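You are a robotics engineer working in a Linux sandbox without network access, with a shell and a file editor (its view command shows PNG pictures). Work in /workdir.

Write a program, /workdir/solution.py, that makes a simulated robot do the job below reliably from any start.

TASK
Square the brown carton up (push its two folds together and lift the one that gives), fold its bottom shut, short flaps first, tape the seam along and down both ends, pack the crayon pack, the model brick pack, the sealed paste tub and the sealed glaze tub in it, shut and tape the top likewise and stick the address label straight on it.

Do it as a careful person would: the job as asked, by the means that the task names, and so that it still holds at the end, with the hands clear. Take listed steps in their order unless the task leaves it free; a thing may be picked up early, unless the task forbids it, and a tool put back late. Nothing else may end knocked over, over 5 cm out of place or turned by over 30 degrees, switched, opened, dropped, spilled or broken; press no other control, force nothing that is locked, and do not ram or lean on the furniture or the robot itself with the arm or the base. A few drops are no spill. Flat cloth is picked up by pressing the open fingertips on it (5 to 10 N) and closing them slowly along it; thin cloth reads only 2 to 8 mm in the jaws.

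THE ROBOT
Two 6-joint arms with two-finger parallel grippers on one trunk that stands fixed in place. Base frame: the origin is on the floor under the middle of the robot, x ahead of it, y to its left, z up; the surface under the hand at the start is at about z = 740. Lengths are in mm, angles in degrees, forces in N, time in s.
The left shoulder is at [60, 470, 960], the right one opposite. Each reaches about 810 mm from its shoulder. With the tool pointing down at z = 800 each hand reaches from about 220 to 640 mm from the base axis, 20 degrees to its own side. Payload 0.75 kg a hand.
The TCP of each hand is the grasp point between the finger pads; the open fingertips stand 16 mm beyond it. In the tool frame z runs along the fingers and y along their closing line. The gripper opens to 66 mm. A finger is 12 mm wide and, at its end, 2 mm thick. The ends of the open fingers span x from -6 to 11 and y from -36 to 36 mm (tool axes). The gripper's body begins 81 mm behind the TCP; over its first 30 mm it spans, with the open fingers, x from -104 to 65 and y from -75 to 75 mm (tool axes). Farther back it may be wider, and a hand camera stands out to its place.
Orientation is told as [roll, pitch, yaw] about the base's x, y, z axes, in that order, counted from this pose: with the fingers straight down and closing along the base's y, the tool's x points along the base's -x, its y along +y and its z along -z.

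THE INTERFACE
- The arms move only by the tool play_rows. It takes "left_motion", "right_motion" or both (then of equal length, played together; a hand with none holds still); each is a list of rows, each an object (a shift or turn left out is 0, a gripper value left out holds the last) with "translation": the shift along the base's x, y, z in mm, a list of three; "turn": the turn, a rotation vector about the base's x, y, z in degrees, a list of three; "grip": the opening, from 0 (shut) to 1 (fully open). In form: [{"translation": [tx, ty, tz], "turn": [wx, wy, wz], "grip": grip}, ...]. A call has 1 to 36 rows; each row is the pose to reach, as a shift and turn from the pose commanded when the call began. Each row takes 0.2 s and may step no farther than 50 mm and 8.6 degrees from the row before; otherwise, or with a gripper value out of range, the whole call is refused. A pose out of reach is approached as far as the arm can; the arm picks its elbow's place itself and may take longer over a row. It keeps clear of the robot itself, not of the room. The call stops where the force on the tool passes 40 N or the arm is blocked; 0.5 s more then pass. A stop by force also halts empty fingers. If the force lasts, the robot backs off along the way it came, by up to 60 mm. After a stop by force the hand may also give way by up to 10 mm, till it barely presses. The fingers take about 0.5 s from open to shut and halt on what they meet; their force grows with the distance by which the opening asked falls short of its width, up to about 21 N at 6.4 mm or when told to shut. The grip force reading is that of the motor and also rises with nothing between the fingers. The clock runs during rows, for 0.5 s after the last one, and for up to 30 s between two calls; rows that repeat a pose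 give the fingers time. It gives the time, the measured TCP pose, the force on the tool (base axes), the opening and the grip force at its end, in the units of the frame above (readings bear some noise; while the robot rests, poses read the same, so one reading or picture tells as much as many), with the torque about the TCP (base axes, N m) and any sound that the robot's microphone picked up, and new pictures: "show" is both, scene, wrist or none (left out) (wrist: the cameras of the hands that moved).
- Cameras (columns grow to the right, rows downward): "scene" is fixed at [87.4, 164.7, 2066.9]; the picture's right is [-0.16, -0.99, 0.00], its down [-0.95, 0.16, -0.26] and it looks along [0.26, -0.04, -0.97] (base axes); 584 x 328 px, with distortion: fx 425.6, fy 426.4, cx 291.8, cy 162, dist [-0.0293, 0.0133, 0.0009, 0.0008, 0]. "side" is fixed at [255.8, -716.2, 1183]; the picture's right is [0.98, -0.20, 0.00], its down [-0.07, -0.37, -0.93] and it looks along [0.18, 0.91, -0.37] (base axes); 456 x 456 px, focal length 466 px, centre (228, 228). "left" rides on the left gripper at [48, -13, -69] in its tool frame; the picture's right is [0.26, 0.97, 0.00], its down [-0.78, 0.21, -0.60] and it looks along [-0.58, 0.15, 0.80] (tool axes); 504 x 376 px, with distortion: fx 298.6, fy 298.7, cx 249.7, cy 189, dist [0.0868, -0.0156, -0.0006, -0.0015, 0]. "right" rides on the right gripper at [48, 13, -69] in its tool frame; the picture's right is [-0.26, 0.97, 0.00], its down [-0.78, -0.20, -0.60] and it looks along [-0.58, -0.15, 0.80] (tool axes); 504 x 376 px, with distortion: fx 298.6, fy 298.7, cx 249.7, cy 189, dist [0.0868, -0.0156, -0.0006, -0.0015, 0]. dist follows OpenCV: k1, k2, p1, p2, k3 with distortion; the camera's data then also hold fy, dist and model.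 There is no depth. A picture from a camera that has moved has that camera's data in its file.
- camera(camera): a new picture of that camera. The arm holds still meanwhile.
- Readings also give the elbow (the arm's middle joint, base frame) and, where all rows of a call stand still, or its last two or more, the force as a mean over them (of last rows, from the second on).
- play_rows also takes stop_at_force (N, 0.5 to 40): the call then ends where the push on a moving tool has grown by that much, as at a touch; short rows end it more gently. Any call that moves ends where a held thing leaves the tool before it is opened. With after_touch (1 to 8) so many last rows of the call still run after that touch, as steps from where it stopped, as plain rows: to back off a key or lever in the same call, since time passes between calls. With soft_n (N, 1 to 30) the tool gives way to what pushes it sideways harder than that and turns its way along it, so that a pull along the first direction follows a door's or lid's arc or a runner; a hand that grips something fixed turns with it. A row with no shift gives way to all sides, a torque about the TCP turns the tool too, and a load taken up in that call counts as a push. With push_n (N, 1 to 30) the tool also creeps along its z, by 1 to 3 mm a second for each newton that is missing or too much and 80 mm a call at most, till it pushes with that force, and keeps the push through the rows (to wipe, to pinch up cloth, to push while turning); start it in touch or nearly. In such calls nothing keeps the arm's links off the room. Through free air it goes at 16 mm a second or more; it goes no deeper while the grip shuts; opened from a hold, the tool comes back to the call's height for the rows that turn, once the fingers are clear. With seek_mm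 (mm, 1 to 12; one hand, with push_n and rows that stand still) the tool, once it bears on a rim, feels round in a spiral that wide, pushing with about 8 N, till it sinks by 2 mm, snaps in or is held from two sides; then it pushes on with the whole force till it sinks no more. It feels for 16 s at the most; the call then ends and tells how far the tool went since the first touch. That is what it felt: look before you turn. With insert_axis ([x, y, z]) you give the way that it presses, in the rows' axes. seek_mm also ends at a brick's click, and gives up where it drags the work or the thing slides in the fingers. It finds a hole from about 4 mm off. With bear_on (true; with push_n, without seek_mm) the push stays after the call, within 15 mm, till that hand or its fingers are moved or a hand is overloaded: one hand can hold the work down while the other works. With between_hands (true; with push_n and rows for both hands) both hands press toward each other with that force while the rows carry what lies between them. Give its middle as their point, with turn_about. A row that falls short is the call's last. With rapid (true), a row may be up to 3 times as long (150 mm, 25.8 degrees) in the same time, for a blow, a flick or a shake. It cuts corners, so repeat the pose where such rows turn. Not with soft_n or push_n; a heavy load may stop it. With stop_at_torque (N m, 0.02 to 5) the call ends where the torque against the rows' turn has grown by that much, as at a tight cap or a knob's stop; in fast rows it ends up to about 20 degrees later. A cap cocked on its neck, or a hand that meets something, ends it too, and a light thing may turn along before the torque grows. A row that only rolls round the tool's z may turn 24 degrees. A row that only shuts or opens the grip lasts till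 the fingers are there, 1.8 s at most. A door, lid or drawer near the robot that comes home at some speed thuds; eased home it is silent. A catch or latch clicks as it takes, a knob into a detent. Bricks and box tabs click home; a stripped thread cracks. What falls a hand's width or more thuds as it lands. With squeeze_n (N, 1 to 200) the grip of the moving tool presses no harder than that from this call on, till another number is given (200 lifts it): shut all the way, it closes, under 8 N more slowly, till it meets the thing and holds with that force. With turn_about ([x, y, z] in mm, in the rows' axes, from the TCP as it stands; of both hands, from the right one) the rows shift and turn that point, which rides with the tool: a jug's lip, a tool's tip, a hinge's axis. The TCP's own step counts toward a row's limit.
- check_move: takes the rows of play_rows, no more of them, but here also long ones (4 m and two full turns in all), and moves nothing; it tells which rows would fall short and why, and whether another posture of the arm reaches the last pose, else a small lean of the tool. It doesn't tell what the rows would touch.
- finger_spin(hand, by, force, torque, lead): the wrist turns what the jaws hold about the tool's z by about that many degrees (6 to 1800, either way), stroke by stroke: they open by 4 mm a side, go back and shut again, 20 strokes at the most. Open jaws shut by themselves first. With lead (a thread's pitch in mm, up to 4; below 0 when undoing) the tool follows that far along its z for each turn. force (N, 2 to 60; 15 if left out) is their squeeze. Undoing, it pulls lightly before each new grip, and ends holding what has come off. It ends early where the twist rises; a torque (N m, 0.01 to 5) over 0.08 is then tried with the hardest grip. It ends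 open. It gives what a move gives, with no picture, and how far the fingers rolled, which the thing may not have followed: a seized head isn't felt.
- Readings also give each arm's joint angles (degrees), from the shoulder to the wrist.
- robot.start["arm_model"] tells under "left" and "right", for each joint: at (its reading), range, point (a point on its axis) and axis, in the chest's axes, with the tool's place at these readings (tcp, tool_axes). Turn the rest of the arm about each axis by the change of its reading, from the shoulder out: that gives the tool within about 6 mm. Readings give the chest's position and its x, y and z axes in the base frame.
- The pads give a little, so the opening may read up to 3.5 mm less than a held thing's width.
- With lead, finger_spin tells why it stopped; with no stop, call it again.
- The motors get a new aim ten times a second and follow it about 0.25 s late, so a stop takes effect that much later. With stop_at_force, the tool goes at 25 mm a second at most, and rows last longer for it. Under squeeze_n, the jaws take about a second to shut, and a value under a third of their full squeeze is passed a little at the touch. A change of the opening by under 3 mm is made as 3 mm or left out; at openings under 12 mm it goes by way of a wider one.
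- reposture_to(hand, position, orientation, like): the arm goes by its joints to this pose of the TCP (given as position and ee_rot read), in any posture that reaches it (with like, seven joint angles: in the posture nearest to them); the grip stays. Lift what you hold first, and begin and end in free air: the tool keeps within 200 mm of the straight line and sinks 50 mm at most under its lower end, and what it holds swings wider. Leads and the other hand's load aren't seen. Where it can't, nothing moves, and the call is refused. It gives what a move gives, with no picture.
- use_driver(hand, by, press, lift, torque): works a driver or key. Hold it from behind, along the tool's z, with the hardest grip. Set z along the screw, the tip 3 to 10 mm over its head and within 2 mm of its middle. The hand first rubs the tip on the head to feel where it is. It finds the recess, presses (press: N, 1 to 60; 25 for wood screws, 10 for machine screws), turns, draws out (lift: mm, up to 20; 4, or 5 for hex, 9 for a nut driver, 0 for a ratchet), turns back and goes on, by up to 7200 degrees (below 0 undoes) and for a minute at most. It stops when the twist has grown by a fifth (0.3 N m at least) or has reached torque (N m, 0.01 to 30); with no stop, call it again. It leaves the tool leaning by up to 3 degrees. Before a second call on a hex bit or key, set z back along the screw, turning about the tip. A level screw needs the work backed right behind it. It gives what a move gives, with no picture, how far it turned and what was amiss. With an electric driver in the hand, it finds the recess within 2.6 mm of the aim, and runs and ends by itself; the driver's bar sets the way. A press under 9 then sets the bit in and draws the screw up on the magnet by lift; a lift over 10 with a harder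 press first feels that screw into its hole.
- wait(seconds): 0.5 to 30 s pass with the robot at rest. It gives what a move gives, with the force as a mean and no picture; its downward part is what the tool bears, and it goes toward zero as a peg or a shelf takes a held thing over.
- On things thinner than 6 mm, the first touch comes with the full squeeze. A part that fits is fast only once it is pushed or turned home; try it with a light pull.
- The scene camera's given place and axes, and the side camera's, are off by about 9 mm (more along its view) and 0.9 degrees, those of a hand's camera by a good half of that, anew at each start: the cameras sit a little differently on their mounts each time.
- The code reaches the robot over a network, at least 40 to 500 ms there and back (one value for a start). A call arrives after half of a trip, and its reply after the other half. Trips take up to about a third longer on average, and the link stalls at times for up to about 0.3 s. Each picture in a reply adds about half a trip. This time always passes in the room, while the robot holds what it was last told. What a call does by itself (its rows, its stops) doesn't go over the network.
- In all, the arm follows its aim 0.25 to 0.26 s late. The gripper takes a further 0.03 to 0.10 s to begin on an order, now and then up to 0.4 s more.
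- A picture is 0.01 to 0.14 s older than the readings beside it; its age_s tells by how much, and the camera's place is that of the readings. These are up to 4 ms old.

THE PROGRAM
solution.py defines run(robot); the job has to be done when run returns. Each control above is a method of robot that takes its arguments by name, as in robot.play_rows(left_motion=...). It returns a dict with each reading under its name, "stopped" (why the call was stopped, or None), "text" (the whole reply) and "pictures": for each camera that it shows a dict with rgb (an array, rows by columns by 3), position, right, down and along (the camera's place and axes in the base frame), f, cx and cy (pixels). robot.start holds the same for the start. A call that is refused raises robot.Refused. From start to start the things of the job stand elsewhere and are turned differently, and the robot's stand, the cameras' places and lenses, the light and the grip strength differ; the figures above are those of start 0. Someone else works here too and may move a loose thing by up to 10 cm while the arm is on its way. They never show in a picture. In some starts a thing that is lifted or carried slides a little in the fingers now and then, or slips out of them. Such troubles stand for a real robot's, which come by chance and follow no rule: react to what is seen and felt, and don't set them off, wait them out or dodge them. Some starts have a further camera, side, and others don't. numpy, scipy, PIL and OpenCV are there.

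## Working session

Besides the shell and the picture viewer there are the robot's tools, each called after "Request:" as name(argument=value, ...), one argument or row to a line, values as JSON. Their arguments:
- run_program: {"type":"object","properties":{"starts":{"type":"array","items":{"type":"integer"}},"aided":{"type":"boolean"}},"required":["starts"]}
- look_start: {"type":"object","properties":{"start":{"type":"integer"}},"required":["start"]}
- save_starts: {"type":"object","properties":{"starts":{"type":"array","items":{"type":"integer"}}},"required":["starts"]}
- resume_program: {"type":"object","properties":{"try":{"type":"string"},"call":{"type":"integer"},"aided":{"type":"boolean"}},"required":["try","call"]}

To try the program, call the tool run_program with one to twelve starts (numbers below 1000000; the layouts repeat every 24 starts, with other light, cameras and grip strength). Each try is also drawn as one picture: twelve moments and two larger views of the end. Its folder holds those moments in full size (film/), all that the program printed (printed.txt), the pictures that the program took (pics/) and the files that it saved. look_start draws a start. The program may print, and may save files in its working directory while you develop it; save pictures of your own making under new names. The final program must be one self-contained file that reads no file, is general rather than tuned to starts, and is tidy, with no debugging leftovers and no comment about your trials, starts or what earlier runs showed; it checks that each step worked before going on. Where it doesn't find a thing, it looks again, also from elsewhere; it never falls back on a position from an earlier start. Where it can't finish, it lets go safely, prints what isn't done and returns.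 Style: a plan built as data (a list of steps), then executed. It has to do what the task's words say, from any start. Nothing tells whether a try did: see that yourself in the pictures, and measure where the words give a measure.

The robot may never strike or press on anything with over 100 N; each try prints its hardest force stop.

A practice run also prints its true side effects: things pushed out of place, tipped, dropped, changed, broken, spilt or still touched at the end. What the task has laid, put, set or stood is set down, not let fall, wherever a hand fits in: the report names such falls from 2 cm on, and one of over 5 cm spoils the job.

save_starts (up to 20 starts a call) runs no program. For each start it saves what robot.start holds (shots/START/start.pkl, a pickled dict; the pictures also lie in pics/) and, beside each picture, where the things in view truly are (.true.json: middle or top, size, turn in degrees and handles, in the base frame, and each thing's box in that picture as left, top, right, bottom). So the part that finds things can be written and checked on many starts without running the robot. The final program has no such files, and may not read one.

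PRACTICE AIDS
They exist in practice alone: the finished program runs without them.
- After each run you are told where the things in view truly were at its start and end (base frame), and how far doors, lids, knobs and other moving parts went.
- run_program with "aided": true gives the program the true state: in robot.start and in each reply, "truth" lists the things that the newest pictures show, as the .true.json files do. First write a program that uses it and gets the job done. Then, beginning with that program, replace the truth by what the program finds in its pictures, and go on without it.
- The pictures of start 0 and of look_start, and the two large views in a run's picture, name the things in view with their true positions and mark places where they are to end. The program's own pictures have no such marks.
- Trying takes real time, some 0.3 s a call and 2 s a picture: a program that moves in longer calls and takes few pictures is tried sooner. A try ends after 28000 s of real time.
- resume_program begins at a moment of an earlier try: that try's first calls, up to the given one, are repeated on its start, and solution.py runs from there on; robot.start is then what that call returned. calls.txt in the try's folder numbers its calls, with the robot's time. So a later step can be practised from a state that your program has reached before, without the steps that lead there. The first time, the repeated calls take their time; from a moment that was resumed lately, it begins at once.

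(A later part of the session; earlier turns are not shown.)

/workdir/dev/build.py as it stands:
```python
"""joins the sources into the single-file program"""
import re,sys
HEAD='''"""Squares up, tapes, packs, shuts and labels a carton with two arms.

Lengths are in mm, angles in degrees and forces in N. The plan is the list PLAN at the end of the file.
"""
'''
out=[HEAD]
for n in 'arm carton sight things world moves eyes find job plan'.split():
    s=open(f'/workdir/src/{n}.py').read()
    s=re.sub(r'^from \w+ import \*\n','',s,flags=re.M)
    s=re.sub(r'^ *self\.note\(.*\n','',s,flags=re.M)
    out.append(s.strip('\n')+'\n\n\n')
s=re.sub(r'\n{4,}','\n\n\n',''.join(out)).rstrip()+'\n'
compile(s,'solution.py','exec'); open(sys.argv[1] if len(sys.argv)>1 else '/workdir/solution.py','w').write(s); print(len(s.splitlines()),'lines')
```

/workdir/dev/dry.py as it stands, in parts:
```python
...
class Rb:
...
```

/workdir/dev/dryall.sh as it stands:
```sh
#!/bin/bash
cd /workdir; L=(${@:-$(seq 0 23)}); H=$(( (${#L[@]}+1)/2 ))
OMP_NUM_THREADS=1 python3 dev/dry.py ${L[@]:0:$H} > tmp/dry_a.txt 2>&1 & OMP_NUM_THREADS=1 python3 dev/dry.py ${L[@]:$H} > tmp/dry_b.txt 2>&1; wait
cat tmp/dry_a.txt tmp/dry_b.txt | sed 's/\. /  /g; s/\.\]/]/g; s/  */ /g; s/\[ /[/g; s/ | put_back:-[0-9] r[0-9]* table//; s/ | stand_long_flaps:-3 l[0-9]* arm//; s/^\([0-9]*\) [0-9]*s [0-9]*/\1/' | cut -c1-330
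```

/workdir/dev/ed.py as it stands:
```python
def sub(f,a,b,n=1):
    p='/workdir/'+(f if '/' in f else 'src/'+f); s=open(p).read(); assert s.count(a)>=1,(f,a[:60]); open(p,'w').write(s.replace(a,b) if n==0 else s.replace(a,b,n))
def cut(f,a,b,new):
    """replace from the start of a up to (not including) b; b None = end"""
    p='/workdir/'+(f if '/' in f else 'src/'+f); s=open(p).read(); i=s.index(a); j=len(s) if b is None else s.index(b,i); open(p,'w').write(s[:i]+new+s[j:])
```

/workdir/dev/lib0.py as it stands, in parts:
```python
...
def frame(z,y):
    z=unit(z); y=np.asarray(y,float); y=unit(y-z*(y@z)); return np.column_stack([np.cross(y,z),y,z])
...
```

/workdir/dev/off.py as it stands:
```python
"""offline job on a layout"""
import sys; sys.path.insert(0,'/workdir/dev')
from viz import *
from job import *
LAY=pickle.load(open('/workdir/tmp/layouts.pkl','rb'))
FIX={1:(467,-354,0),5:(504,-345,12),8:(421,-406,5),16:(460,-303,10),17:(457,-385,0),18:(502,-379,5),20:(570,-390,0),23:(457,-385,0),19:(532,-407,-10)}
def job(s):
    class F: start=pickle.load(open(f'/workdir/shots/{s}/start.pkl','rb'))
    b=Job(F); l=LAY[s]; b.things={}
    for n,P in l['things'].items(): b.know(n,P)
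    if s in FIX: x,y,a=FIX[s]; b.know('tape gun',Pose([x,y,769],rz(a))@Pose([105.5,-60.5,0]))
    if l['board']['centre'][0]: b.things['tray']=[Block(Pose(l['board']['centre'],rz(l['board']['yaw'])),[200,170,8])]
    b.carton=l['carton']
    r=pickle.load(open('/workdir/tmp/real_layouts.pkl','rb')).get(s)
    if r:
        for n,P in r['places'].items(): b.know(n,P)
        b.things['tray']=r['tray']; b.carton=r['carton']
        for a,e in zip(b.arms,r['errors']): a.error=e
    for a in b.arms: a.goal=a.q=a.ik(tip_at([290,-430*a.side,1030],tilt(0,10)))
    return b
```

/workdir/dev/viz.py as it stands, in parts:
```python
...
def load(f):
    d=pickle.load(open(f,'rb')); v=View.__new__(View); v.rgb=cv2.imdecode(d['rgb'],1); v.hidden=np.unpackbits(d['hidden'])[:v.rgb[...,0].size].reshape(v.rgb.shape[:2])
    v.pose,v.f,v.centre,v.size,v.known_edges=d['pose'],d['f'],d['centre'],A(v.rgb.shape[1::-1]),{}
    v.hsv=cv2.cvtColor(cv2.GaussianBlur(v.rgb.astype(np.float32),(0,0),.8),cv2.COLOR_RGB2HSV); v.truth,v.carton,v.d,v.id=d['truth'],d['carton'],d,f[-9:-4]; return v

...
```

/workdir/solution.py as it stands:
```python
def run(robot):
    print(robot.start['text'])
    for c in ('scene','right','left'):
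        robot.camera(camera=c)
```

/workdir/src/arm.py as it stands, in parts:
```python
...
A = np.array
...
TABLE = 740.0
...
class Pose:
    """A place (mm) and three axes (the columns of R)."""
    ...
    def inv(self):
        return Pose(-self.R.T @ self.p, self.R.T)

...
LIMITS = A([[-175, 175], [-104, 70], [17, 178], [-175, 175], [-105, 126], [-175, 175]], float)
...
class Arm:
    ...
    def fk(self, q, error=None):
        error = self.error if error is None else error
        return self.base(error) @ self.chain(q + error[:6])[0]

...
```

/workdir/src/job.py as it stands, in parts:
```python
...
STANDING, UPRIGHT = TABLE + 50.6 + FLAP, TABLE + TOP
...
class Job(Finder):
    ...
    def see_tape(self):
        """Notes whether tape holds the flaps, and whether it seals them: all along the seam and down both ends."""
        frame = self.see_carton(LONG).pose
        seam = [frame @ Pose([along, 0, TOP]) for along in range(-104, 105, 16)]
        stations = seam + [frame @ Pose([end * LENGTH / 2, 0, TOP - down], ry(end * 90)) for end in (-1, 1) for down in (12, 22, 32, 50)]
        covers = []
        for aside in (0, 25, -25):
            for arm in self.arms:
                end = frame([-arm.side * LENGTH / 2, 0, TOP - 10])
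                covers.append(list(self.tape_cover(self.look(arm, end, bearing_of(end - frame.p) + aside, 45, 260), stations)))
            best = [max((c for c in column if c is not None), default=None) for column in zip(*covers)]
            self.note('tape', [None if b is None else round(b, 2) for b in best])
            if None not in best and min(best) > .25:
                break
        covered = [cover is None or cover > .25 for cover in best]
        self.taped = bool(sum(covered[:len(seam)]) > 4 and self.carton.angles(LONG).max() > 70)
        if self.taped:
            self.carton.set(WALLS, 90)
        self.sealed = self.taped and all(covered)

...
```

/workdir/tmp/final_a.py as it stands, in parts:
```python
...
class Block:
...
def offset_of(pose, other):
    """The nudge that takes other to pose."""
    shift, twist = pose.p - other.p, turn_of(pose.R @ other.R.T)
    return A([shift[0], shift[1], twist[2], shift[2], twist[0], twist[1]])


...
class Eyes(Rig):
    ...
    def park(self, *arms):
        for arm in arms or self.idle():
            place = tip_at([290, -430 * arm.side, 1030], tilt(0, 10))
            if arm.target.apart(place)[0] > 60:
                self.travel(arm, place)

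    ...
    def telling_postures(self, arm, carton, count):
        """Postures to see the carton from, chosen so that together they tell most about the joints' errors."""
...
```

```bash
cd /workdir; cat > dev/an_tell.py <<'E'
import sys; sys.path.insert(0,'/workdir/dev')
from dry import *
import arm as M
for s in range(24):
    b=off.job(s); b.robot=Rb(); b.calls=0; b.width=0; b.worst=(99,); b.things={'all on the table': [Block(Pose([600, 0, TABLE]), [800, 1200, 160])]}; c=b.carton; b.carton=None; b.park(); out=[]
    for lim in(8,17):
        M.LIMITS[2,0]=lim
        for a in b.arms:
            qs=b.telling_postures(a,c,9); known=np.eye(11)
            for q in qs:
                held=a.fk(q).inv()@c.pose; r=A([offset_of(a.fk(q,a.error+e)@held,c.pose) for e in np.diag(ARM_SPREAD*.01)])*100/[.6,.6,.15,.6,.2,.2]; known+=r@r.T
            out.append('%d/%.1f'%(len(qs),np.linalg.slogdet(known)[1]))
    print(s,*out,flush=True)
E
timeout 550 python3 dev/an_tell.py | paste - - -
```

```text
0 9/68.5 9/68.7 9/68.5 9/68.7	1 9/68.1 9/69.5 9/68.2 9/69.6	2 9/67.7 9/69.8 9/67.7 9/69.8
3 9/68.2 9/69.7 9/68.1 9/69.6	4 9/68.1 9/69.9 9/68.0 9/69.9	5 9/67.8 9/68.8 9/67.8 9/68.8
6 9/68.3 9/69.4 9/68.3 9/69.4	7 9/68.7 9/68.9 9/68.7 9/68.9	8 9/68.2 9/69.1 9/68.3 9/69.1
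9 9/68.4 9/69.2 9/68.5 9/69.0	10 9/68.1 9/69.5 9/68.0 9/69.5	11 9/68.4 9/69.1 9/68.4 9/69.1
12 9/68.4 9/69.5 9/68.6 9/69.6	13 9/68.0 9/69.0 9/67.9 9/69.0	14 9/68.2 9/69.6 9/68.4 9/69.6
15 9/68.1 9/69.8 9/68.1 9/69.7	16 9/68.9 9/67.9 9/68.8 9/67.9	17 9/68.3 9/69.1 9/68.5 9/68.9
18 9/68.2 9/69.6 9/68.3 9/69.6	19 9/68.1 9/69.8 9/68.1 9/70.0	20 9/68.6 9/69.7 9/68.5 9/69.6
21 9/68.6 9/69.6 9/68.0 9/69.6	22 9/68.4 9/68.7 9/68.3 9/68.7	23 9/68.4 9/68.7 9/68.3 9/68.7
```

```bash
cd /workdir; dev/dryall.sh > tmp/dryall.txt 2>&1; grep -c . tmp/dryall.txt; grep FAILED tmp/dryall.txt; cut -c1-200 tmp/dryall.txt | head -30
```

```text
Still running in the background as job /tmp/bash_jobs.1000/3560482b9630 (pid 6817).
```

```bash
cat /tmp/bash_jobs.1000/3560482b9630/stdout
```

```text
24
0 [483 29 -1] 7 | [483 29 0] 7 | [421 -56] 10 | [412 -123 113] 8 | put_back:-59 r405 tilt | [363 3 93] 8 | [354 12 90] 12 | [424 -114 114] 5
1 [483 -35 -1] 7 | [483 -35 0] 7 | [422 -61] 12 | [408 -121 113] 8 | put_back:-59 r405 tilt | [362 8 91] 10 | [356 9 92] 12 | [418 -125 112] 6
2 [491 -50 0] 7 | [420 -58] 11 | [408 -121 113] 8 | put_back:-58 r405 tilt | [359 8 92] 10 | [354 9 91] 12 | [418 -125 112] 6
3 [497 -34 0] 7 | [421 -63] 11 | [404 -120 113] 8 | put_back:-58 r405 tilt | [359 -2 93] 9 | [418 -125 112] 6
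4 [488 -51 0] 7 | [421 -56] 10 | [412 -124 113] 8 | put_back:-58 r405 tilt | [355 -1 91] 8 | [418 -125 112] 6
5 [484 -14 -0] 7 | [484 -14 0] 7 | [423 -55] 8 | [414 -127 112] 7 | put_back:-58 r405 tilt | [354 10 89] 11 | [354 10 89] 12 | [418 -125 112] 6 | peel_label:1 l592 bench
6 [483 -27 0] 7 | [423 -57] 10 | [414 -122 113] 8 | put_back:-58 r405 tilt | [359 4 93] 9 | [418 -125 112] 6
7 [483 3 -0] 7 | [483 3 0] 7 | [425 -56] 8 | [411 -126 112] 7 | put_back:-58 r405 tilt | [363 5 92] 8 | [363 6 92] 8 | [418 -125 112] 6
8 [484 -22 -2] 7 | [483 -22 -1] 7 | [420 -58] 12 | [403 -120 113] 8 | put_back:-58 r405 tilt | [369 -1 94] 7 | [356 9 91] 12 | [418 -125 112] 6 | peel_label:4 l592 bench
9 [491 -7 2] 2 | [492 -8 1] 3 | [422 -61] 10 | [412 -125 113] 8 | put_back:-58 r405 tilt | [361 -12 95] 4 | [418 -125 112] 6
10 [505 -10 -2] 7 | [504 -10 -0] 7 | [422 -55] 10 | [412 -122 113] 8 | put_back:-58 r405 tilt | [346 -5 97] 8 | [342 -2 97] 10 | [418 -125 112] 6
11 [483 -27 -0] 7 | [483 -27 0] 7 | [421 -56] 10 | [412 -124 113] 8 | put_back:-58 r405 tilt | [353 11 91] 12 | [354 12 90] 12 | [418 -125 112] 6
12 [478 11 -1] 4 | [479 13 -0] 4 | [421 -56] 10 | [412 -124 113] 8 | put_back:-59 r405 tilt | [366 5 91] 8 | [360 4 91] 9 | [418 -125 112] 6
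13 [483 -23 -0] 7 | [483 -23 0] 7 | [426 -52] 8 | [414 -120 113] 7 | put_back:-58 r405 tilt | [351 2 93] 9 | [416 -128 112] 6 | peel_label:1 l592 bench
14 [482 -37 1] 7 | [483 -37 -0] 7 | [421 -56] 10 | [412 -124 113] 8 | put_back:-59 r405 tilt | [354 10 91] 11 | [354 12 90] 12 | [418 -125 112] 6
15 [483 -35 0] 7 | [422 -57] 10 | [413 -126 113] 8 | put_back:-58 r405 tilt | [345 -6 96] 8 | [418 -125 112] 6
16 [482 38 0] 7 | [425 -56] 9 | [415 -115 113] 7 | put_back:-58 r405 tilt | [365 2 92] 8 | [352 9 91] 12 | [425 -114 114] 6
17 [483 -2 -0] 7 | [483 -2 0] 7 | [422 -69] 12 | [412 -127 114] 8 | put_back:-58 r405 tilt | [361 12 90] 10 | [354 15 89] 12 | pack:-14 l552 tray | [418 -125 112] 6
18 [481 5 1] 7 | [481 5 0] 7 | [422 -58] 11 | [413 -126 114] 8 | put_back:-58 r405 tilt | [362 2 94] 8 | [347 6 93] 12 | [418 -125 112] 6
19 [485 -36 1] 7 | [485 -36 0] 7 | [421 -56] 10 | [412 -124 113] 8 | put_back:-59 r405 tilt | [350 7 91] 11 | [418 -125 112] 6
20 [483 -43 0] 7 | [421 -56] 10 | [412 -124 113] 8 | put_back:-58 r405 tilt | [354 12 90] 12 | [418 -125 112] 6
21 [485 -38 -1] 7 | [484 -38 -0] 7 | [421 -56] 10 | [412 -124 113] 8 | put_back:-59 r405 tilt | [354 12 90] 12 | [418 -125 112] 6
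22 [483 -9 -0] 7 | [483 -9 0] 7 | [421 -56] 10 | [412 -124 113] 8 | put_back:-59 r405 tilt | [350 10 90] 12 | [354 12 90] 12 | [418 -125 112] 6
23 [483 -9 -0] 7 | [483 -9 0] 7 | [421 -56] 10 | [412 -124 113] 8 | put_back:-59 r405 tilt | [350 10 90] 12 | [354 12 90] 12 | [418 -125 112] 6
```

```bash
cd /workdir; python3 dev/build.py; cp solution.py tmp/final_b.py; cat > dev/proof.py <<'E'
"""montage of the tape-check pictures and the last label picture of some tries"""
import sys,glob,os; sys.path.insert(0,'/workdir/dev')
from PIL import Image, ImageDraw
rows=[]
for run in sorted(sum((glob.glob('/workdir/runs/%s*'%r) for r in sys.argv[1:]),[])):
    fs=sorted(glob.glob(run+'/pics/*.png'),key=lambda f:int(os.path.basename(f).split('_')[0])); k=''.join(f.split('_')[-1][0] for f in fs)
    import json,numpy as np
    pos=lambda f:np.array(json.load(open(f[:-4]+'.json'))['position'])
    hits=[i for i in range(30,len(k)-5) if k[i:i+3]=='slr' and k[i+3]!='s' and max(pos(fs[i+1])[2],pos(fs[i+2])[2])<1140 and abs(pos(fs[i+1])[1]+120)<400]
    pick=[fs[j] for i in (hits[:1]+hits[-1:] if len(hits)<3 else hits[-2:]) for j in(i+1,i+2)]+[fs[-1]]
    print(run[-9:],len(hits),[os.path.basename(f)[:-4] for f in pick]); rows.append((run[-9:],pick))
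w,h=302,226; W=Image.new('RGB',(w*5,h*len(rows)))
for r,(n,p) in enumerate(rows):
    for c,f in enumerate(p): W.paste(Image.open(f).convert('RGB').rotate(180).resize((w,h),Image.LANCZOS),(c*w,r*h))
    ImageDraw.Draw(W).text((3,r*h+3),n,fill=(255,255,0))
W.save('/workdir/m.png')
E
python3 dev/proof.py 125_
```

```text
2347 lines
start1000 2 ['511_left', '514_right', '1098_left', '1101_right', '1185_right']
start1001 2 ['531_left', '534_right', '1114_left', '1117_right', '1198_right']
start1002 2 ['472_left', '475_right', '1020_left', '1023_right', '1105_right']
start1003 2 ['548_left', '551_right', '1119_left', '1122_right', '1203_right']
start1004 2 ['478_left', '481_right', '1046_left', '1049_right', '1131_right']
start1005 2 ['470_left', '473_right', '1040_left', '1043_right', '1123_right']
```

View /workdir/m.png

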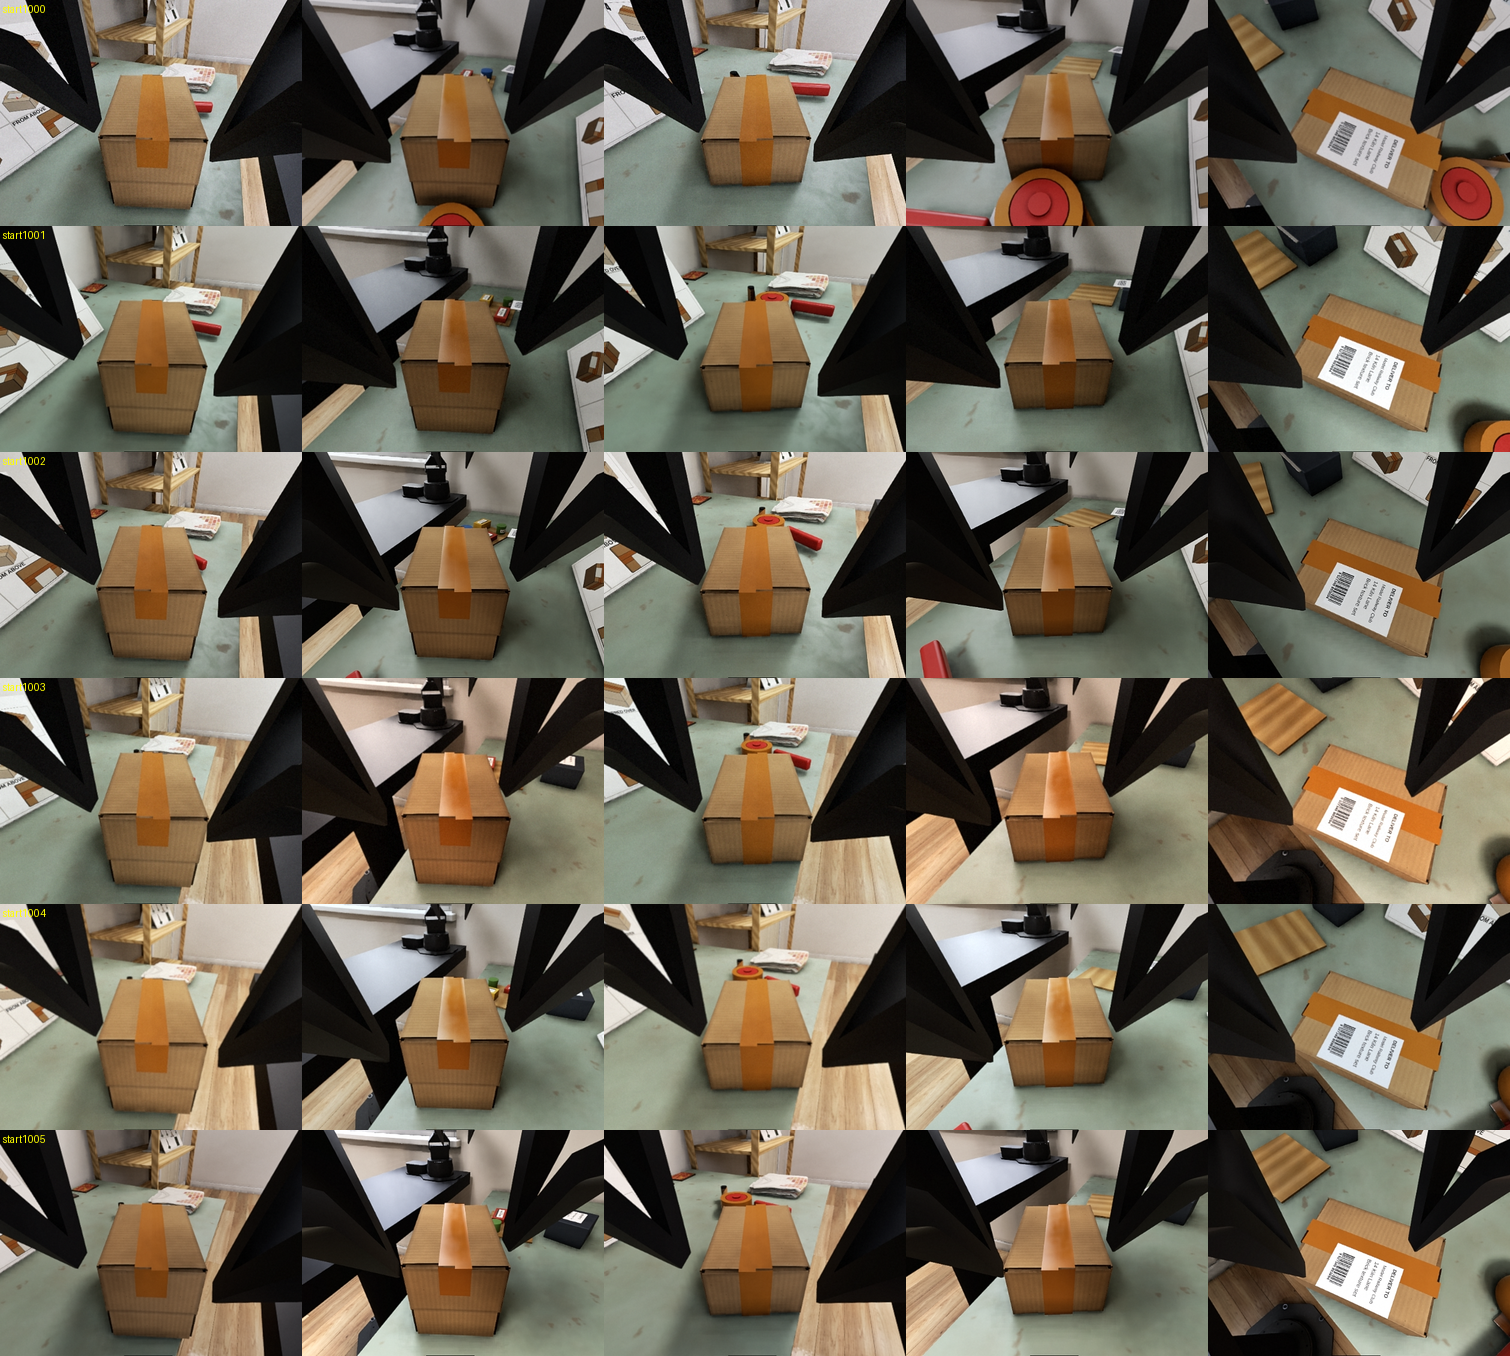

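```bash
cd /workdir; python3 - <<'E'
import sys; sys.path.insert(0,'/workdir/dev')
from ed import *
sub('job.py','''        stations = seam + [frame @ Pose([end * LENGTH / 2, 0, TOP - down], ry(end * 90)) for end in (-1, 1) for down in (12, 22, 32, 50)]
''','''        depths = (12, 22, 32, 50) if frame.p[2] > UPRIGHT + 20 else (12, 22, 32)
        stations = seam + [frame @ Pose([end * LENGTH / 2, 0, TOP - down], ry(end * 90)) for end in (-1, 1) for down in depths]
''')
E
python3 dev/build.py; cp solution.py tmp/final_b.py
```

```text
2348 lines
```

Request:
run_program(
  starts=[1006,1008,1009,1010,1011,1012],
  aided=false,
)

```text
start 1006: the program ran to its end; ended at 2399 s after 1119 calls; force stops 0; side effects: none; picture: runs/128_start1006/film.png
truly, at the start (base frame, mm): crayon pack middle [305.0, 290.0, 758.0], turned -90.0 degrees; brown carton inside top [350.0, -10.0, 818.0], turned -90.0 degrees; model brick pack middle [395.0, 200.0, 765.0], turned -90.0 degrees; sealed paste tub middle [395.0, 310.0, 768.0], turned -90.0 degrees; sealed glaze tub middle [305.0, 182.0, 767.0], turned -90.0 degrees; address label middle [529.0, 245.0, 815.0], turned -90.0 degrees; brown carton left wall middle [395.0, 25.0, 748.0], turned to 2.0 degrees (shut 90.0, open 0.0); brown carton left bottom flap middle [310.0, 25.0, 748.0], turned to 0.0 degrees (shut 90.0, open 0.0); brown carton front bottom flap middle [306.0, -10.0, 742.0], turned to 0.0 degrees (shut 90.0, open 0.0); order parts board middle [350.0, 250.0, 744.0], turned -90.0 degrees; brown carton back wall middle [395.0, -160.0, 751.0], turned to 178.0 degrees (shut 90.0, open 0.0); brown carton back bottom flap middle [306.0, -160.0, 751.0], turned to 0.0 degrees (shut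 90.0, open 0.0); label feeder middle [555.0, 245.0, 777.0], turned -90.0 degrees; brown carton left top flap middle [480.0, 25.0, 748.0], turned to 0.0 degrees (shut 90.0, open 0.0); brown carton front top flap middle [484.0, -10.0, 742.0], turned to 0.0 degrees (shut 90.0, open 0.0); brown carton right wall middle [395.0, -195.0, 744.0], turned to 2.0 degrees (shut 90.0, open 0.0)
truly, at the end (base frame, mm): brown carton middle [482.0, -82.0, 792.0], turned -67.0 degrees; crayon pack middle [387.0, -66.0, 757.0], turned -68.0 degrees; brown carton inside top [411.0, -111.0, 748.0], turned -67.0 degrees; model brick pack middle [449.0, -121.0, 763.0], turned 23.0 degrees; sealed paste tub middle [381.0, -152.0, 766.0], turned 123.0 degrees; sealed glaze tub middle [446.0, -71.0, 765.0], turned 95.0 degrees; address label middle [373.0, -131.0, 845.0], turned -158.0 degrees; red tape gun middle [429.0, -403.0, 769.0], turned 1.0 degrees; brown carton right top flap middle [439.0, -183.0, 837.0], turned to 94.0 degrees (shut 90.0, open 0.0); order parts board middle [350.0, 250.0, 744.0], turned -90.0 degrees; brown carton right wall middle [455.0, -217.0, 792.0], turned to 87.7 degrees (shut 90.0, open 0.0); brown carton back top flap middle [377.0, -132.0, 843.0], turned to 90.0 degrees (shut 90.0, open 0.0); brown carton back wall middle [342.0, -146.0, 792.0], turned to 92.3 degrees (shut 90.0, open 0.0); folded t-shirt middle [420.0, -663.0, 771.0], turned -89.0 degrees; folded t-shirt middle [428.0, -658.0, 750.0], turned -91.0 degrees; brown carton right bottom flap middle [439.0, -183.0, 745.0], turned to 89.7 degrees (shut 90.0, open 0.0)
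truly, parts that move: brown carton left wall turns from 90 (shut) to 0 (open) degrees: 2 at the start, 2 to 135 on the way, 87.7 at the end; brown carton left bottom flap turns from 90 (shut) to 0 (open) degrees: 0 at the start, 0 to 154.5 on the way, 89.7 at the end; brown carton front bottom flap turns from 90 (shut) to 0 (open) degrees: 0 at the start, -1.5 to 90.4 on the way, 90 at the end; brown carton back wall turns from 90 (shut) to 0 (open) degrees: 178 at the start, 45 to 178 on the way, 92.3 at the end; brown carton back bottom flap turns from 90 (shut) to 0 (open) degrees: 0 at the start, -2.6 to 90.5 on the way, 90 at the end; brown carton left top flap turns from 90 (shut) to 0 (open) degrees: 0 at the start, 0 to 154.1 on the way, 90.9 at the end; brown carton front top flap turns from 90 (shut) to 0 (open) degrees: 0 at the start, -110.7 to 90.4 on the way, 90.2 at the end; brown carton right wall turns from 90 (shut) to 0 (open) degrees: 2 at the start, 2 to 135 on the way, 87.7 at the end
pack: the crayon pack is no longer where it was
The carton is packed, taped and labelled.

start 1008: the program ran to its end; ended at 2743 s after 1105 calls; force stops 0; side effects: none; picture: runs/128_start1008/film.png
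truly, at the start (base frame, mm): brown carton middle [404.0, 14.0, 742.0], turned -119.0 degrees; crayon pack middle [321.0, 333.0, 758.0], turned -97.0 degrees; brown carton inside top [365.0, 36.0, 818.0], turned -119.0 degrees; model brick pack middle [400.0, 233.0, 765.0], turned -97.0 degrees; sealed paste tub middle [412.0, 342.0, 768.0], turned -97.0 degrees; sealed glaze tub middle [308.0, 225.0, 767.0], turned -97.0 degrees; address label middle [533.0, 363.0, 815.0], turned -101.0 degrees; brown carton front bottom flap middle [326.0, 58.0, 742.0], turned to 0.0 degrees (shut 90.0, open 0.0); brown carton back bottom flap middle [253.0, -73.0, 751.0], turned to 0.0 degrees (shut 90.0, open 0.0); brown carton left bottom flap middle [347.0, 86.0, 748.0], turned to 0.0 degrees (shut 90.0, open 0.0); brown carton back wall middle [330.0, -117.0, 751.0], turned to 178.0 degrees (shut 90.0, open 0.0); brown carton left wall middle [421.0, 45.0, 748.0], turned to 2.0 degrees (shut 90.0, open 0.0); brown carton right bottom flap middle [239.0, -105.0, 744.0], turned to -0.0 degrees (shut 90.0, open 0.0); brown carton right wall middle [313.0, -147.0, 744.0], turned to 2.0 degrees (shut 90.0, open 0.0); order parts board middle [361.0, 288.0, 744.0], turned -97.0 degrees; brown carton front top flap middle [481.0, -30.0, 742.0], turned to 0.0 degrees (shut 90.0, open 0.0)
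truly, at the end (base frame, mm): brown carton middle [499.0, -81.0, 792.0], turned -67.0 degrees; crayon pack middle [406.0, -63.0, 757.0], turned 112.0 degrees; brown carton inside top [428.0, -111.0, 748.0], turned -67.0 degrees; model brick pack middle [469.0, -120.0, 763.0], turned 25.0 degrees; sealed paste tub middle [397.0, -151.0, 766.0], turned 121.0 degrees; sealed glaze tub middle [464.0, -70.0, 765.0], turned -50.0 degrees; address label middle [395.0, -128.0, 845.0], turned -157.0 degrees; red tape gun middle [419.0, -327.0, 769.0], turned -7.0 degrees; order parts board middle [361.0, 288.0, 744.0], turned -97.0 degrees; folded t-shirt middle [420.0, -613.0, 771.0], turned -89.0 degrees; brown carton right top flap middle [456.0, -182.0, 839.0], turned to 90.3 degrees (shut 90.0, open 0.0); folded t-shirt middle [428.0, -608.0, 750.0], turned -91.0 degrees; brown carton back top flap middle [395.0, -131.0, 843.0], turned to 90.0 degrees (shut 90.0, open 0.0); brown carton right wall middle [472.0, -217.0, 792.0], turned to 87.7 degrees (shut 90.0, open 0.0); brown carton back wall middle [360.0, -145.0, 792.0], turned to 92.3 degrees (shut 90.0, open 0.0); label feeder middle [558.0, 357.0, 777.0], turned -101.0 degrees
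truly, parts that move: brown carton front bottom flap turns from 90 (shut) to 0 (open) degrees: 0 at the start, -0.6 to 90.5 on the way, 90 at the end; brown carton back bottom flap turns from 90 (shut) to 0 (open) degrees: 0 at the start, -2.9 to 90.6 on the way, 90 at the end; brown carton left bottom flap turns from 90 (shut) to 0 (open) degrees: 0 at the start, 0 to 157.4 on the way, 89.7 at the end; brown carton back wall turns from 90 (shut) to 0 (open) degrees: 178 at the start, 47.9 to 178 on the way, 92.3 at the end; brown carton left wall turns from 90 (shut) to 0 (open) degrees: 2 at the start, 2 to 132.1 on the way, 87.7 at the end; brown carton right bottom flap turns from 90 (shut) to 0 (open) degrees: -0 at the start, -0 to 162.5 on the way, 89.7 at the end; brown carton right wall turns from 90 (shut) to 0 (open) degrees: 2 at the start, 2 to 132.1 on the way, 87.7 at the end; brown carton front top flap turns from 90 (shut) to 0 (open) degrees: 0 at the start, -114.3 to 90.5 on the way, 90.3 at the end
The carton is packed, taped and labelled.

start 1009: the program ran to its end; ended at 2216 s after 1079 calls; force stops 0; side effects: none; picture: runs/128_start1009/film.png
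truly, at the start (base frame, mm): brown carton middle [429.0, -34.0, 742.0], turned -85.0 degrees; crayon pack middle [316.0, 389.0, 758.0], turned -98.0 degrees; brown carton inside top [385.0, -38.0, 818.0], turned -85.0 degrees; model brick pack middle [393.0, 288.0, 765.0], turned -98.0 degrees; sealed paste tub middle [408.0, 397.0, 768.0], turned -98.0 degrees; sealed glaze tub middle [302.0, 282.0, 767.0], turned -98.0 degrees; address label middle [521.0, 242.0, 815.0], turned -82.0 degrees; brown carton left bottom flap middle [342.0, -6.0, 748.0], turned to 0.0 degrees (shut 90.0, open 0.0); brown carton front bottom flap middle [341.0, -42.0, 742.0], turned to 0.0 degrees (shut 90.0, open 0.0); brown carton left wall middle [426.0, 1.0, 748.0], turned to 2.0 degrees (shut 90.0, open 0.0); order parts board middle [355.0, 343.0, 744.0], turned -98.0 degrees; brown carton back bottom flap middle [353.0, -191.0, 751.0], turned to 0.0 degrees (shut 90.0, open 0.0); brown carton back wall middle [442.0, -184.0, 751.0], turned to 178.0 degrees (shut 90.0, open 0.0); brown carton left top flap middle [511.0, 8.0, 748.0], turned to 0.0 degrees (shut 90.0, open 0.0); brown carton right bottom flap middle [360.0, -226.0, 744.0], turned to -0.0 degrees (shut 90.0, open 0.0); brown carton front top flap middle [518.0, -27.0, 742.0], turned to 0.0 degrees (shut 90.0, open 0.0)
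truly, at the end (base frame, mm): brown carton middle [488.0, -93.0, 792.0], turned -68.0 degrees; crayon pack middle [394.0, -76.0, 757.0], turned 110.0 degrees; brown carton inside top [416.0, -122.0, 748.0], turned -68.0 degrees; model brick pack middle [456.0, -132.0, 763.0], turned -156.0 degrees; sealed paste tub middle [385.0, -160.0, 766.0], turned 119.0 degrees; sealed glaze tub middle [454.0, -80.0, 765.0], turned -51.0 degrees; address label middle [383.0, -139.0, 845.0], turned -159.0 degrees; order parts board middle [355.0, 343.0, 744.0], turned -98.0 degrees; red tape gun middle [423.0, -377.0, 769.0], turned 10.0 degrees; brown carton right top flap middle [444.0, -193.0, 838.0], turned to 91.7 degrees (shut 90.0, open 0.0); brown carton back top flap middle [383.0, -141.0, 843.0], turned to 90.0 degrees (shut 90.0, open 0.0); brown carton right wall middle [459.0, -228.0, 792.0], turned to 87.6 degrees (shut 90.0, open 0.0); brown carton back wall middle [347.0, -156.0, 792.0], turned to 92.4 degrees (shut 90.0, open 0.0); folded t-shirt middle [420.0, -663.0, 771.0], turned -89.0 degrees; folded t-shirt middle [428.0, -658.0, 750.0], turned -91.0 degrees; brown carton right bottom flap middle [444.0, -193.0, 745.0], turned to 89.7 degrees (shut 90.0, open 0.0)
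truly, parts that move: brown carton left bottom flap turns from 90 (shut) to 0 (open) degrees: 0 at the start, 0 to 154.3 on the way, 89.7 at the end; brown carton front bottom flap turns from 90 (shut) to 0 (open) degrees: 0 at the start, -0.5 to 90.4 on the way, 90 at the end; brown carton left wall turns from 90 (shut) to 0 (open) degrees: 2 at the start, 2 to 135 on the way, 87.6 at the end; brown carton back bottom flap turns from 90 (shut) to 0 (open) degrees: 0 at the start, -2.9 to 90.4 on the way, 90 at the end; brown carton back wall turns from 90 (shut) to 0 (open) degrees: 178 at the start, 45 to 178 on the way, 92.4 at the end; brown carton left top flap turns from 90 (shut) to 0 (open) degrees: 0 at the start, 0 to 152.9 on the way, 90.8 at the end; brown carton right bottom flap turns from 90 (shut) to 0 (open) degrees: -0 at the start, -0.1 to 155.4 on the way, 89.7 at the end; brown carton front top flap turns from 90 (shut) to 0 (open) degrees: 0 at the start, -111.3 to 90.4 on the way, 90.2 at the end
The carton is packed, taped and labelled.

start 1010: the program ran to its end; ended at 2338 s after 1181 calls; force stops 0; side effects: none; picture: runs/128_start1010/film.png
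truly, at the start (base frame, mm): brown carton middle [494.0, -51.0, 742.0], turned -80.0 degrees; crayon pack middle [432.0, 306.0, 758.0], turned -98.0 degrees; brown carton inside top [450.0, -59.0, 818.0], turned -80.0 degrees; model brick pack middle [509.0, 205.0, 765.0], turned -98.0 degrees; sealed paste tub middle [524.0, 314.0, 768.0], turned -98.0 degrees; sealed glaze tub middle [417.0, 199.0, 767.0], turned -98.0 degrees; address label middle [632.0, 278.0, 815.0], turned -81.0 degrees; brown carton left bottom flap middle [404.0, -31.0, 748.0], turned to 0.0 degrees (shut 90.0, open 0.0); brown carton front bottom flap middle [406.0, -66.0, 742.0], turned to 0.0 degrees (shut 90.0, open 0.0); brown carton back bottom flap middle [432.0, -214.0, 751.0], turned to 0.0 degrees (shut 90.0, open 0.0); brown carton left wall middle [488.0, -16.0, 748.0], turned to 2.0 degrees (shut 90.0, open 0.0); brown carton right bottom flap middle [442.0, -248.0, 744.0], turned to -0.0 degrees (shut 90.0, open 0.0); brown carton back wall middle [519.0, -199.0, 751.0], turned to 178.0 degrees (shut 90.0, open 0.0); brown carton right wall middle [525.0, -234.0, 744.0], turned to 2.0 degrees (shut 90.0, open 0.0); brown carton left top flap middle [571.0, -2.0, 748.0], turned to 0.0 degrees (shut 90.0, open 0.0); order parts board middle [471.0, 260.0, 744.0], turned -98.0 degrees
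truly, at the end (base frame, mm): brown carton middle [490.0, -94.0, 792.0], turned -68.0 degrees; crayon pack middle [397.0, -76.0, 757.0], turned 111.0 degrees; brown carton inside top [419.0, -122.0, 748.0], turned -68.0 degrees; model brick pack middle [459.0, -131.0, 763.0], turned 24.0 degrees; sealed paste tub middle [387.0, -161.0, 765.0], turned 120.0 degrees; sealed glaze tub middle [457.0, -81.0, 765.0], turned -49.0 degrees; address label middle [386.0, -139.0, 845.0], turned -158.0 degrees; brown carton right top flap middle [446.0, -195.0, 833.0], turned to 98.6 degrees (shut 90.0, open 0.0); brown carton back top flap middle [385.0, -143.0, 843.0], turned to 90.2 degrees (shut 90.0, open 0.0); brown carton right wall middle [461.0, -229.0, 792.0], turned to 87.5 degrees (shut 90.0, open 0.0); brown carton back wall middle [350.0, -157.0, 792.0], turned to 92.5 degrees (shut 90.0, open 0.0); order parts board middle [471.0, 260.0, 744.0], turned -98.0 degrees; red tape gun middle [545.0, -429.0, 769.0], turned -4.0 degrees; brown carton right bottom flap middle [446.0, -194.0, 745.0], turned to 89.7 degrees (shut 90.0, open 0.0); brown carton front top flap middle [455.0, -108.0, 843.0], turned to 90.2 degrees (shut 90.0, open 0.0); folded t-shirt middle [520.0, -663.0, 771.0], turned -89.0 degrees
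truly, parts that move: brown carton left bottom flap turns from 90 (shut) to 0 (open) degrees: 0 at the start, 0 to 164.2 on the way, 89.7 at the end; brown carton front bottom flap turns from 90 (shut) to 0 (open) degrees: 0 at the start, -0.6 to 90.4 on the way, 90 at the end; brown carton back bottom flap turns from 90 (shut) to 0 (open) degrees: 0 at the start, -2.3 to 90.5 on the way, 90 at the end; brown carton left wall turns from 90 (shut) to 0 (open) degrees: 2 at the start, 2 to 135 on the way, 87.5 at the end; brown carton right bottom flap turns from 90 (shut) to 0 (open) degrees: -0 at the start, -0 to 163.7 on the way, 89.7 at the end; brown carton back wall turns from 90 (shut) to 0 (open) degrees: 178 at the start, 45 to 178 on the way, 92.5 at the end; brown carton right wall turns from 90 (shut) to 0 (open) degrees: 2 at the start, 2 to 135 on the way, 87.5 at the end; brown carton left top flap turns from 90 (shut) to 0 (open) degrees: 0 at the start, 0 to 154.9 on the way, 91.1 at the end
pack: stopped in row 8 (left hand): the held thing left the tool; the commanded pose is now the measured one
pack: stopped in row 5 (left hand): the held thing left the tool; the commanded pose is now the measured one
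pack: stopped in row 6 (left hand): the held thing left the tool; the commanded pose is now the measured one
The carton is packed, taped and labelled.

start 1011: the program ran to its end; ended at 2202 s after 1050 calls; force stops 0; side effects: none; picture: runs/128_start1011/film.png
truly, at the start (base frame, mm): crayon pack middle [404.0, 273.0, 758.0], turned -92.0 degrees; brown carton inside top [456.0, -36.0, 818.0], turned -86.0 degrees; model brick pack middle [491.0, 180.0, 765.0], turned -92.0 degrees; sealed paste tub middle [494.0, 290.0, 768.0], turned -92.0 degrees; sealed glaze tub middle [400.0, 165.0, 767.0], turned -92.0 degrees; address label middle [628.0, 316.0, 815.0], turned -110.0 degrees; order parts board middle [448.0, 232.0, 744.0], turned -92.0 degrees; label feeder middle [653.0, 307.0, 777.0], turned -110.0 degrees; brown carton front bottom flap middle [412.0, -39.0, 742.0], turned to 0.0 degrees (shut 90.0, open 0.0); brown carton left bottom flap middle [413.0, -4.0, 748.0], turned to 0.0 degrees (shut 90.0, open 0.0); brown carton back bottom flap middle [423.0, -189.0, 751.0], turned to 0.0 degrees (shut 90.0, open 0.0); brown carton right bottom flap middle [429.0, -224.0, 744.0], turned to -0.0 degrees (shut 90.0, open 0.0); brown carton left wall middle [498.0, 2.0, 748.0], turned to 2.0 degrees (shut 90.0, open 0.0); brown carton back wall middle [511.0, -182.0, 751.0], turned to 178.0 degrees (shut 90.0, open 0.0); brown carton left top flap middle [582.0, 8.0, 748.0], turned to 0.0 degrees (shut 90.0, open 0.0); brown carton right wall middle [514.0, -218.0, 744.0], turned to 2.0 degrees (shut 90.0, open 0.0)
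truly, at the end (base frame, mm): brown carton middle [490.0, -90.0, 792.0], turned -67.0 degrees; crayon pack middle [395.0, -73.0, 757.0], turned 112.0 degrees; brown carton inside top [420.0, -119.0, 748.0], turned -67.0 degrees; model brick pack middle [459.0, -129.0, 763.0], turned 24.0 degrees; sealed paste tub middle [388.0, -158.0, 765.0], turned 124.0 degrees; sealed glaze tub middle [453.0, -81.0, 765.0], turned 45.0 degrees; address label middle [386.0, -141.0, 845.0], turned -158.0 degrees; brown carton right top flap middle [448.0, -191.0, 839.0], turned to 90.5 degrees (shut 90.0, open 0.0); brown carton back top flap middle [386.0, -140.0, 843.0], turned to 89.9 degrees (shut 90.0, open 0.0); red tape gun middle [505.0, -414.0, 769.0], turned 9.0 degrees; brown carton right wall middle [464.0, -226.0, 792.0], turned to 87.6 degrees (shut 90.0, open 0.0); brown carton back wall middle [351.0, -155.0, 792.0], turned to 92.4 degrees (shut 90.0, open 0.0); order parts board middle [448.0, 232.0, 744.0], turned -92.0 degrees; brown carton right bottom flap middle [448.0, -191.0, 745.0], turned to 89.7 degrees (shut 90.0, open 0.0); brown carton front top flap middle [455.0, -105.0, 843.0], turned to 90.3 degrees (shut 90.0, open 0.0); folded t-shirt middle [520.0, -663.0, 771.0], turned -89.0 degrees
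truly, parts that move: brown carton front bottom flap turns from 90 (shut) to 0 (open) degrees: 0 at the start, -1 to 90.4 on the way, 90 at the end; brown carton left bottom flap turns from 90 (shut) to 0 (open) degrees: 0 at the start, -0.1 to 157.1 on the way, 89.7 at the end; brown carton back bottom flap turns from 90 (shut) to 0 (open) degrees: 0 at the start, -2.7 to 90.5 on the way, 90 at the end; brown carton right bottom flap turns from 90 (shut) to 0 (open) degrees: -0 at the start, -0 to 160.1 on the way, 89.7 at the end; brown carton left wall turns from 90 (shut) to 0 (open) degrees: 2 at the start, 2 to 135 on the way, 87.6 at the end; brown carton back wall turns from 90 (shut) to 0 (open) degrees: 178 at the start, 45 to 178 on the way, 92.4 at the end; brown carton left top flap turns from 90 (shut) to 0 (open) degrees: 0 at the start, 0 to 157.7 on the way, 93.6 at the end; brown carton right wall turns from 90 (shut) to 0 (open) degrees: 2 at the start, 2 to 135 on the way, 87.6 at the end
The carton is packed, taped and labelled.

start 1012: the program ran to its end; ended at 2177 s after 1075 calls; force stops 0; side effects: none; picture: runs/128_start1012/film.png
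truly, at the start (base frame, mm): brown carton middle [489.0, -51.0, 742.0], turned -95.0 degrees; crayon pack middle [407.0, 268.0, 758.0], turned -95.0 degrees; brown carton inside top [444.0, -47.0, 818.0], turned -95.0 degrees; model brick pack middle [489.0, 171.0, 765.0], turned -95.0 degrees; sealed paste tub middle [498.0, 280.0, 768.0], turned -95.0 degrees; sealed glaze tub middle [397.0, 161.0, 767.0], turned -95.0 degrees; address label middle [612.0, 302.0, 815.0], turned -73.0 degrees; brown carton back bottom flap middle [388.0, -193.0, 751.0], turned to 0.0 degrees (shut 90.0, open 0.0); brown carton front bottom flap middle [400.0, -44.0, 742.0], turned to 0.0 degrees (shut 90.0, open 0.0); brown carton left bottom flap middle [407.0, -9.0, 748.0], turned to 0.0 degrees (shut 90.0, open 0.0); brown carton right bottom flap middle [389.0, -229.0, 744.0], turned to -0.0 degrees (shut 90.0, open 0.0); brown carton back wall middle [477.0, -200.0, 751.0], turned to 178.0 degrees (shut 90.0, open 0.0); brown carton left wall middle [491.0, -16.0, 748.0], turned to 2.0 degrees (shut 90.0, open 0.0); brown carton right wall middle [474.0, -236.0, 744.0], turned to 2.0 degrees (shut 90.0, open 0.0); brown carton back top flap middle [565.0, -207.0, 751.0], turned to 0.0 degrees (shut 90.0, open 0.0); brown carton front top flap middle [577.0, -58.0, 742.0], turned to 0.0 degrees (shut 90.0, open 0.0)
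truly, at the end (base frame, mm): brown carton middle [491.0, -90.0, 792.0], turned -68.0 degrees; crayon pack middle [397.0, -73.0, 757.0], turned 110.0 degrees; brown carton inside top [420.0, -119.0, 748.0], turned -68.0 degrees; model brick pack middle [458.0, -128.0, 763.0], turned 24.0 degrees; sealed paste tub middle [388.0, -157.0, 766.0], turned 134.0 degrees; sealed glaze tub middle [453.0, -80.0, 765.0], turned 41.0 degrees; address label middle [386.0, -138.0, 845.0], turned -159.0 degrees; brown carton right top flap middle [447.0, -191.0, 834.0], turned to 98.2 degrees (shut 90.0, open 0.0); brown carton right wall middle [462.0, -225.0, 792.0], turned to 87.7 degrees (shut 90.0, open 0.0); brown carton back top flap middle [386.0, -139.0, 843.0], turned to 90.2 degrees (shut 90.0, open 0.0); brown carton back wall middle [351.0, -153.0, 792.0], turned to 92.3 degrees (shut 90.0, open 0.0); order parts board middle [448.0, 224.0, 744.0], turned -95.0 degrees; red tape gun middle [561.0, -406.0, 769.0], turned -6.0 degrees; brown carton right bottom flap middle [447.0, -191.0, 745.0], turned to 89.7 degrees (shut 90.0, open 0.0); brown carton front top flap middle [456.0, -105.0, 843.0], turned to 90.4 degrees (shut 90.0, open 0.0); folded t-shirt middle [520.0, -663.0, 771.0], turned -89.0 degrees
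truly, parts that move: brown carton back bottom flap turns from 90 (shut) to 0 (open) degrees: 0 at the start, -3.1 to 90.6 on the way, 90 at the end; brown carton front bottom flap turns from 90 (shut) to 0 (open) degrees: 0 at the start, -0.4 to 90.5 on the way, 90 at the end; brown carton left bottom flap turns from 90 (shut) to 0 (open) degrees: 0 at the start, -0.1 to 156.2 on the way, 89.7 at the end; brown carton right bottom flap turns from 90 (shut) to 0 (open) degrees: -0 at the start, -0 to 164.8 on the way, 89.7 at the end; brown carton back wall turns from 90 (shut) to 0 (open) degrees: 178 at the start, 45.7 to 178 on the way, 92.3 at the end; brown carton left wall turns from 90 (shut) to 0 (open) degrees: 2 at the start, 2 to 134.3 on the way, 87.7 at the end; brown carton right wall turns from 90 (shut) to 0 (open) degrees: 2 at the start, 2 to 134.3 on the way, 87.7 at the end; brown carton back top flap turns from 90 (shut) to 0 (open) degrees: 0 at the start, -114.5 to 90.5 on the way, 90.2 at the end
pack: the crayon pack is not in the hand
The carton is packed, taped and labelled.
```

```bash
cd /workdir; python3 dev/proof.py 128_; python3 - <<'E'
import glob,os,json,numpy as np
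for s in(1006,1010,1012):
    fs=sorted(glob.glob('/workdir/runs/128_start%d/pics/*.png'%s),key=lambda f:int(os.path.basename(f).split('_')[0]))
    print(s,' '.join(os.path.basename(f).split('_')[0]+f.split('_')[-1][0] for f in fs if 540<int(os.path.basename(f).split('_')[0])<900))
E
```

```text
start1006 2 ['495_left', '498_right', '1081_left', '1084_right', '1166_right']
start1008 2 ['507_left', '510_right', '1073_left', '1076_right', '1159_right']
start1009 2 ['480_left', '483_right', '1043_left', '1046_right', '1128_right']
start1010 2 ['471_left', '474_right', '1147_left', '1150_right', '1229_right']
start1011 2 ['449_left', '452_right', '1017_left', '1020_right', '1102_right']
start1012 2 ['449_left', '452_right', '1036_left', '1039_right', '1121_right']
1006 562l 567r 568s 592l 596r 597s 600l 603l 609l 617l 620r 621s 624l 627l 633l 654l 658r 659s 662l 665l 668l 672l 693l 697r 698s 701l 704l 707l 710l 731l 734r 735s 738l 741l 744l 748l 773l 777r 778s 781l 805l 809r 810s 834l 838r 839s 857l 861r 862s 887l 891r 892s
1010 543r 544s 568l 572r 573s 576l 579l 585l 606l 609r 610s 613l 616l 619l 625l 647l 650r 651s 654l 657l 660l 665l 685l 688r 690s 693l 696l 699l 703l 723l 726r 727s 730l 733l 736l 739l 745l 760l 763r 764s 767l 770l 773l 776l 782l 796l 799r 800s 803l 806l 809l 812l 818l 841l 844r 845s 848l 872l 876r 877s
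1012 545l 549r 550s 553l 556l 560l 571l 574r 575s 578l 581l 584l 587l 592l 614l 617r 618s 621l 624l 627l 632l 652l 655r 656s 659l 662l 665l 668l 688l 691r 692s 695l 698l 701l 706l 731l 734r 735s 738l 762l 766r 767s 790l 794r 795s 813l 817r 818s 843l 847r 848s 874l 878r 879s 892l 896r 897s
```

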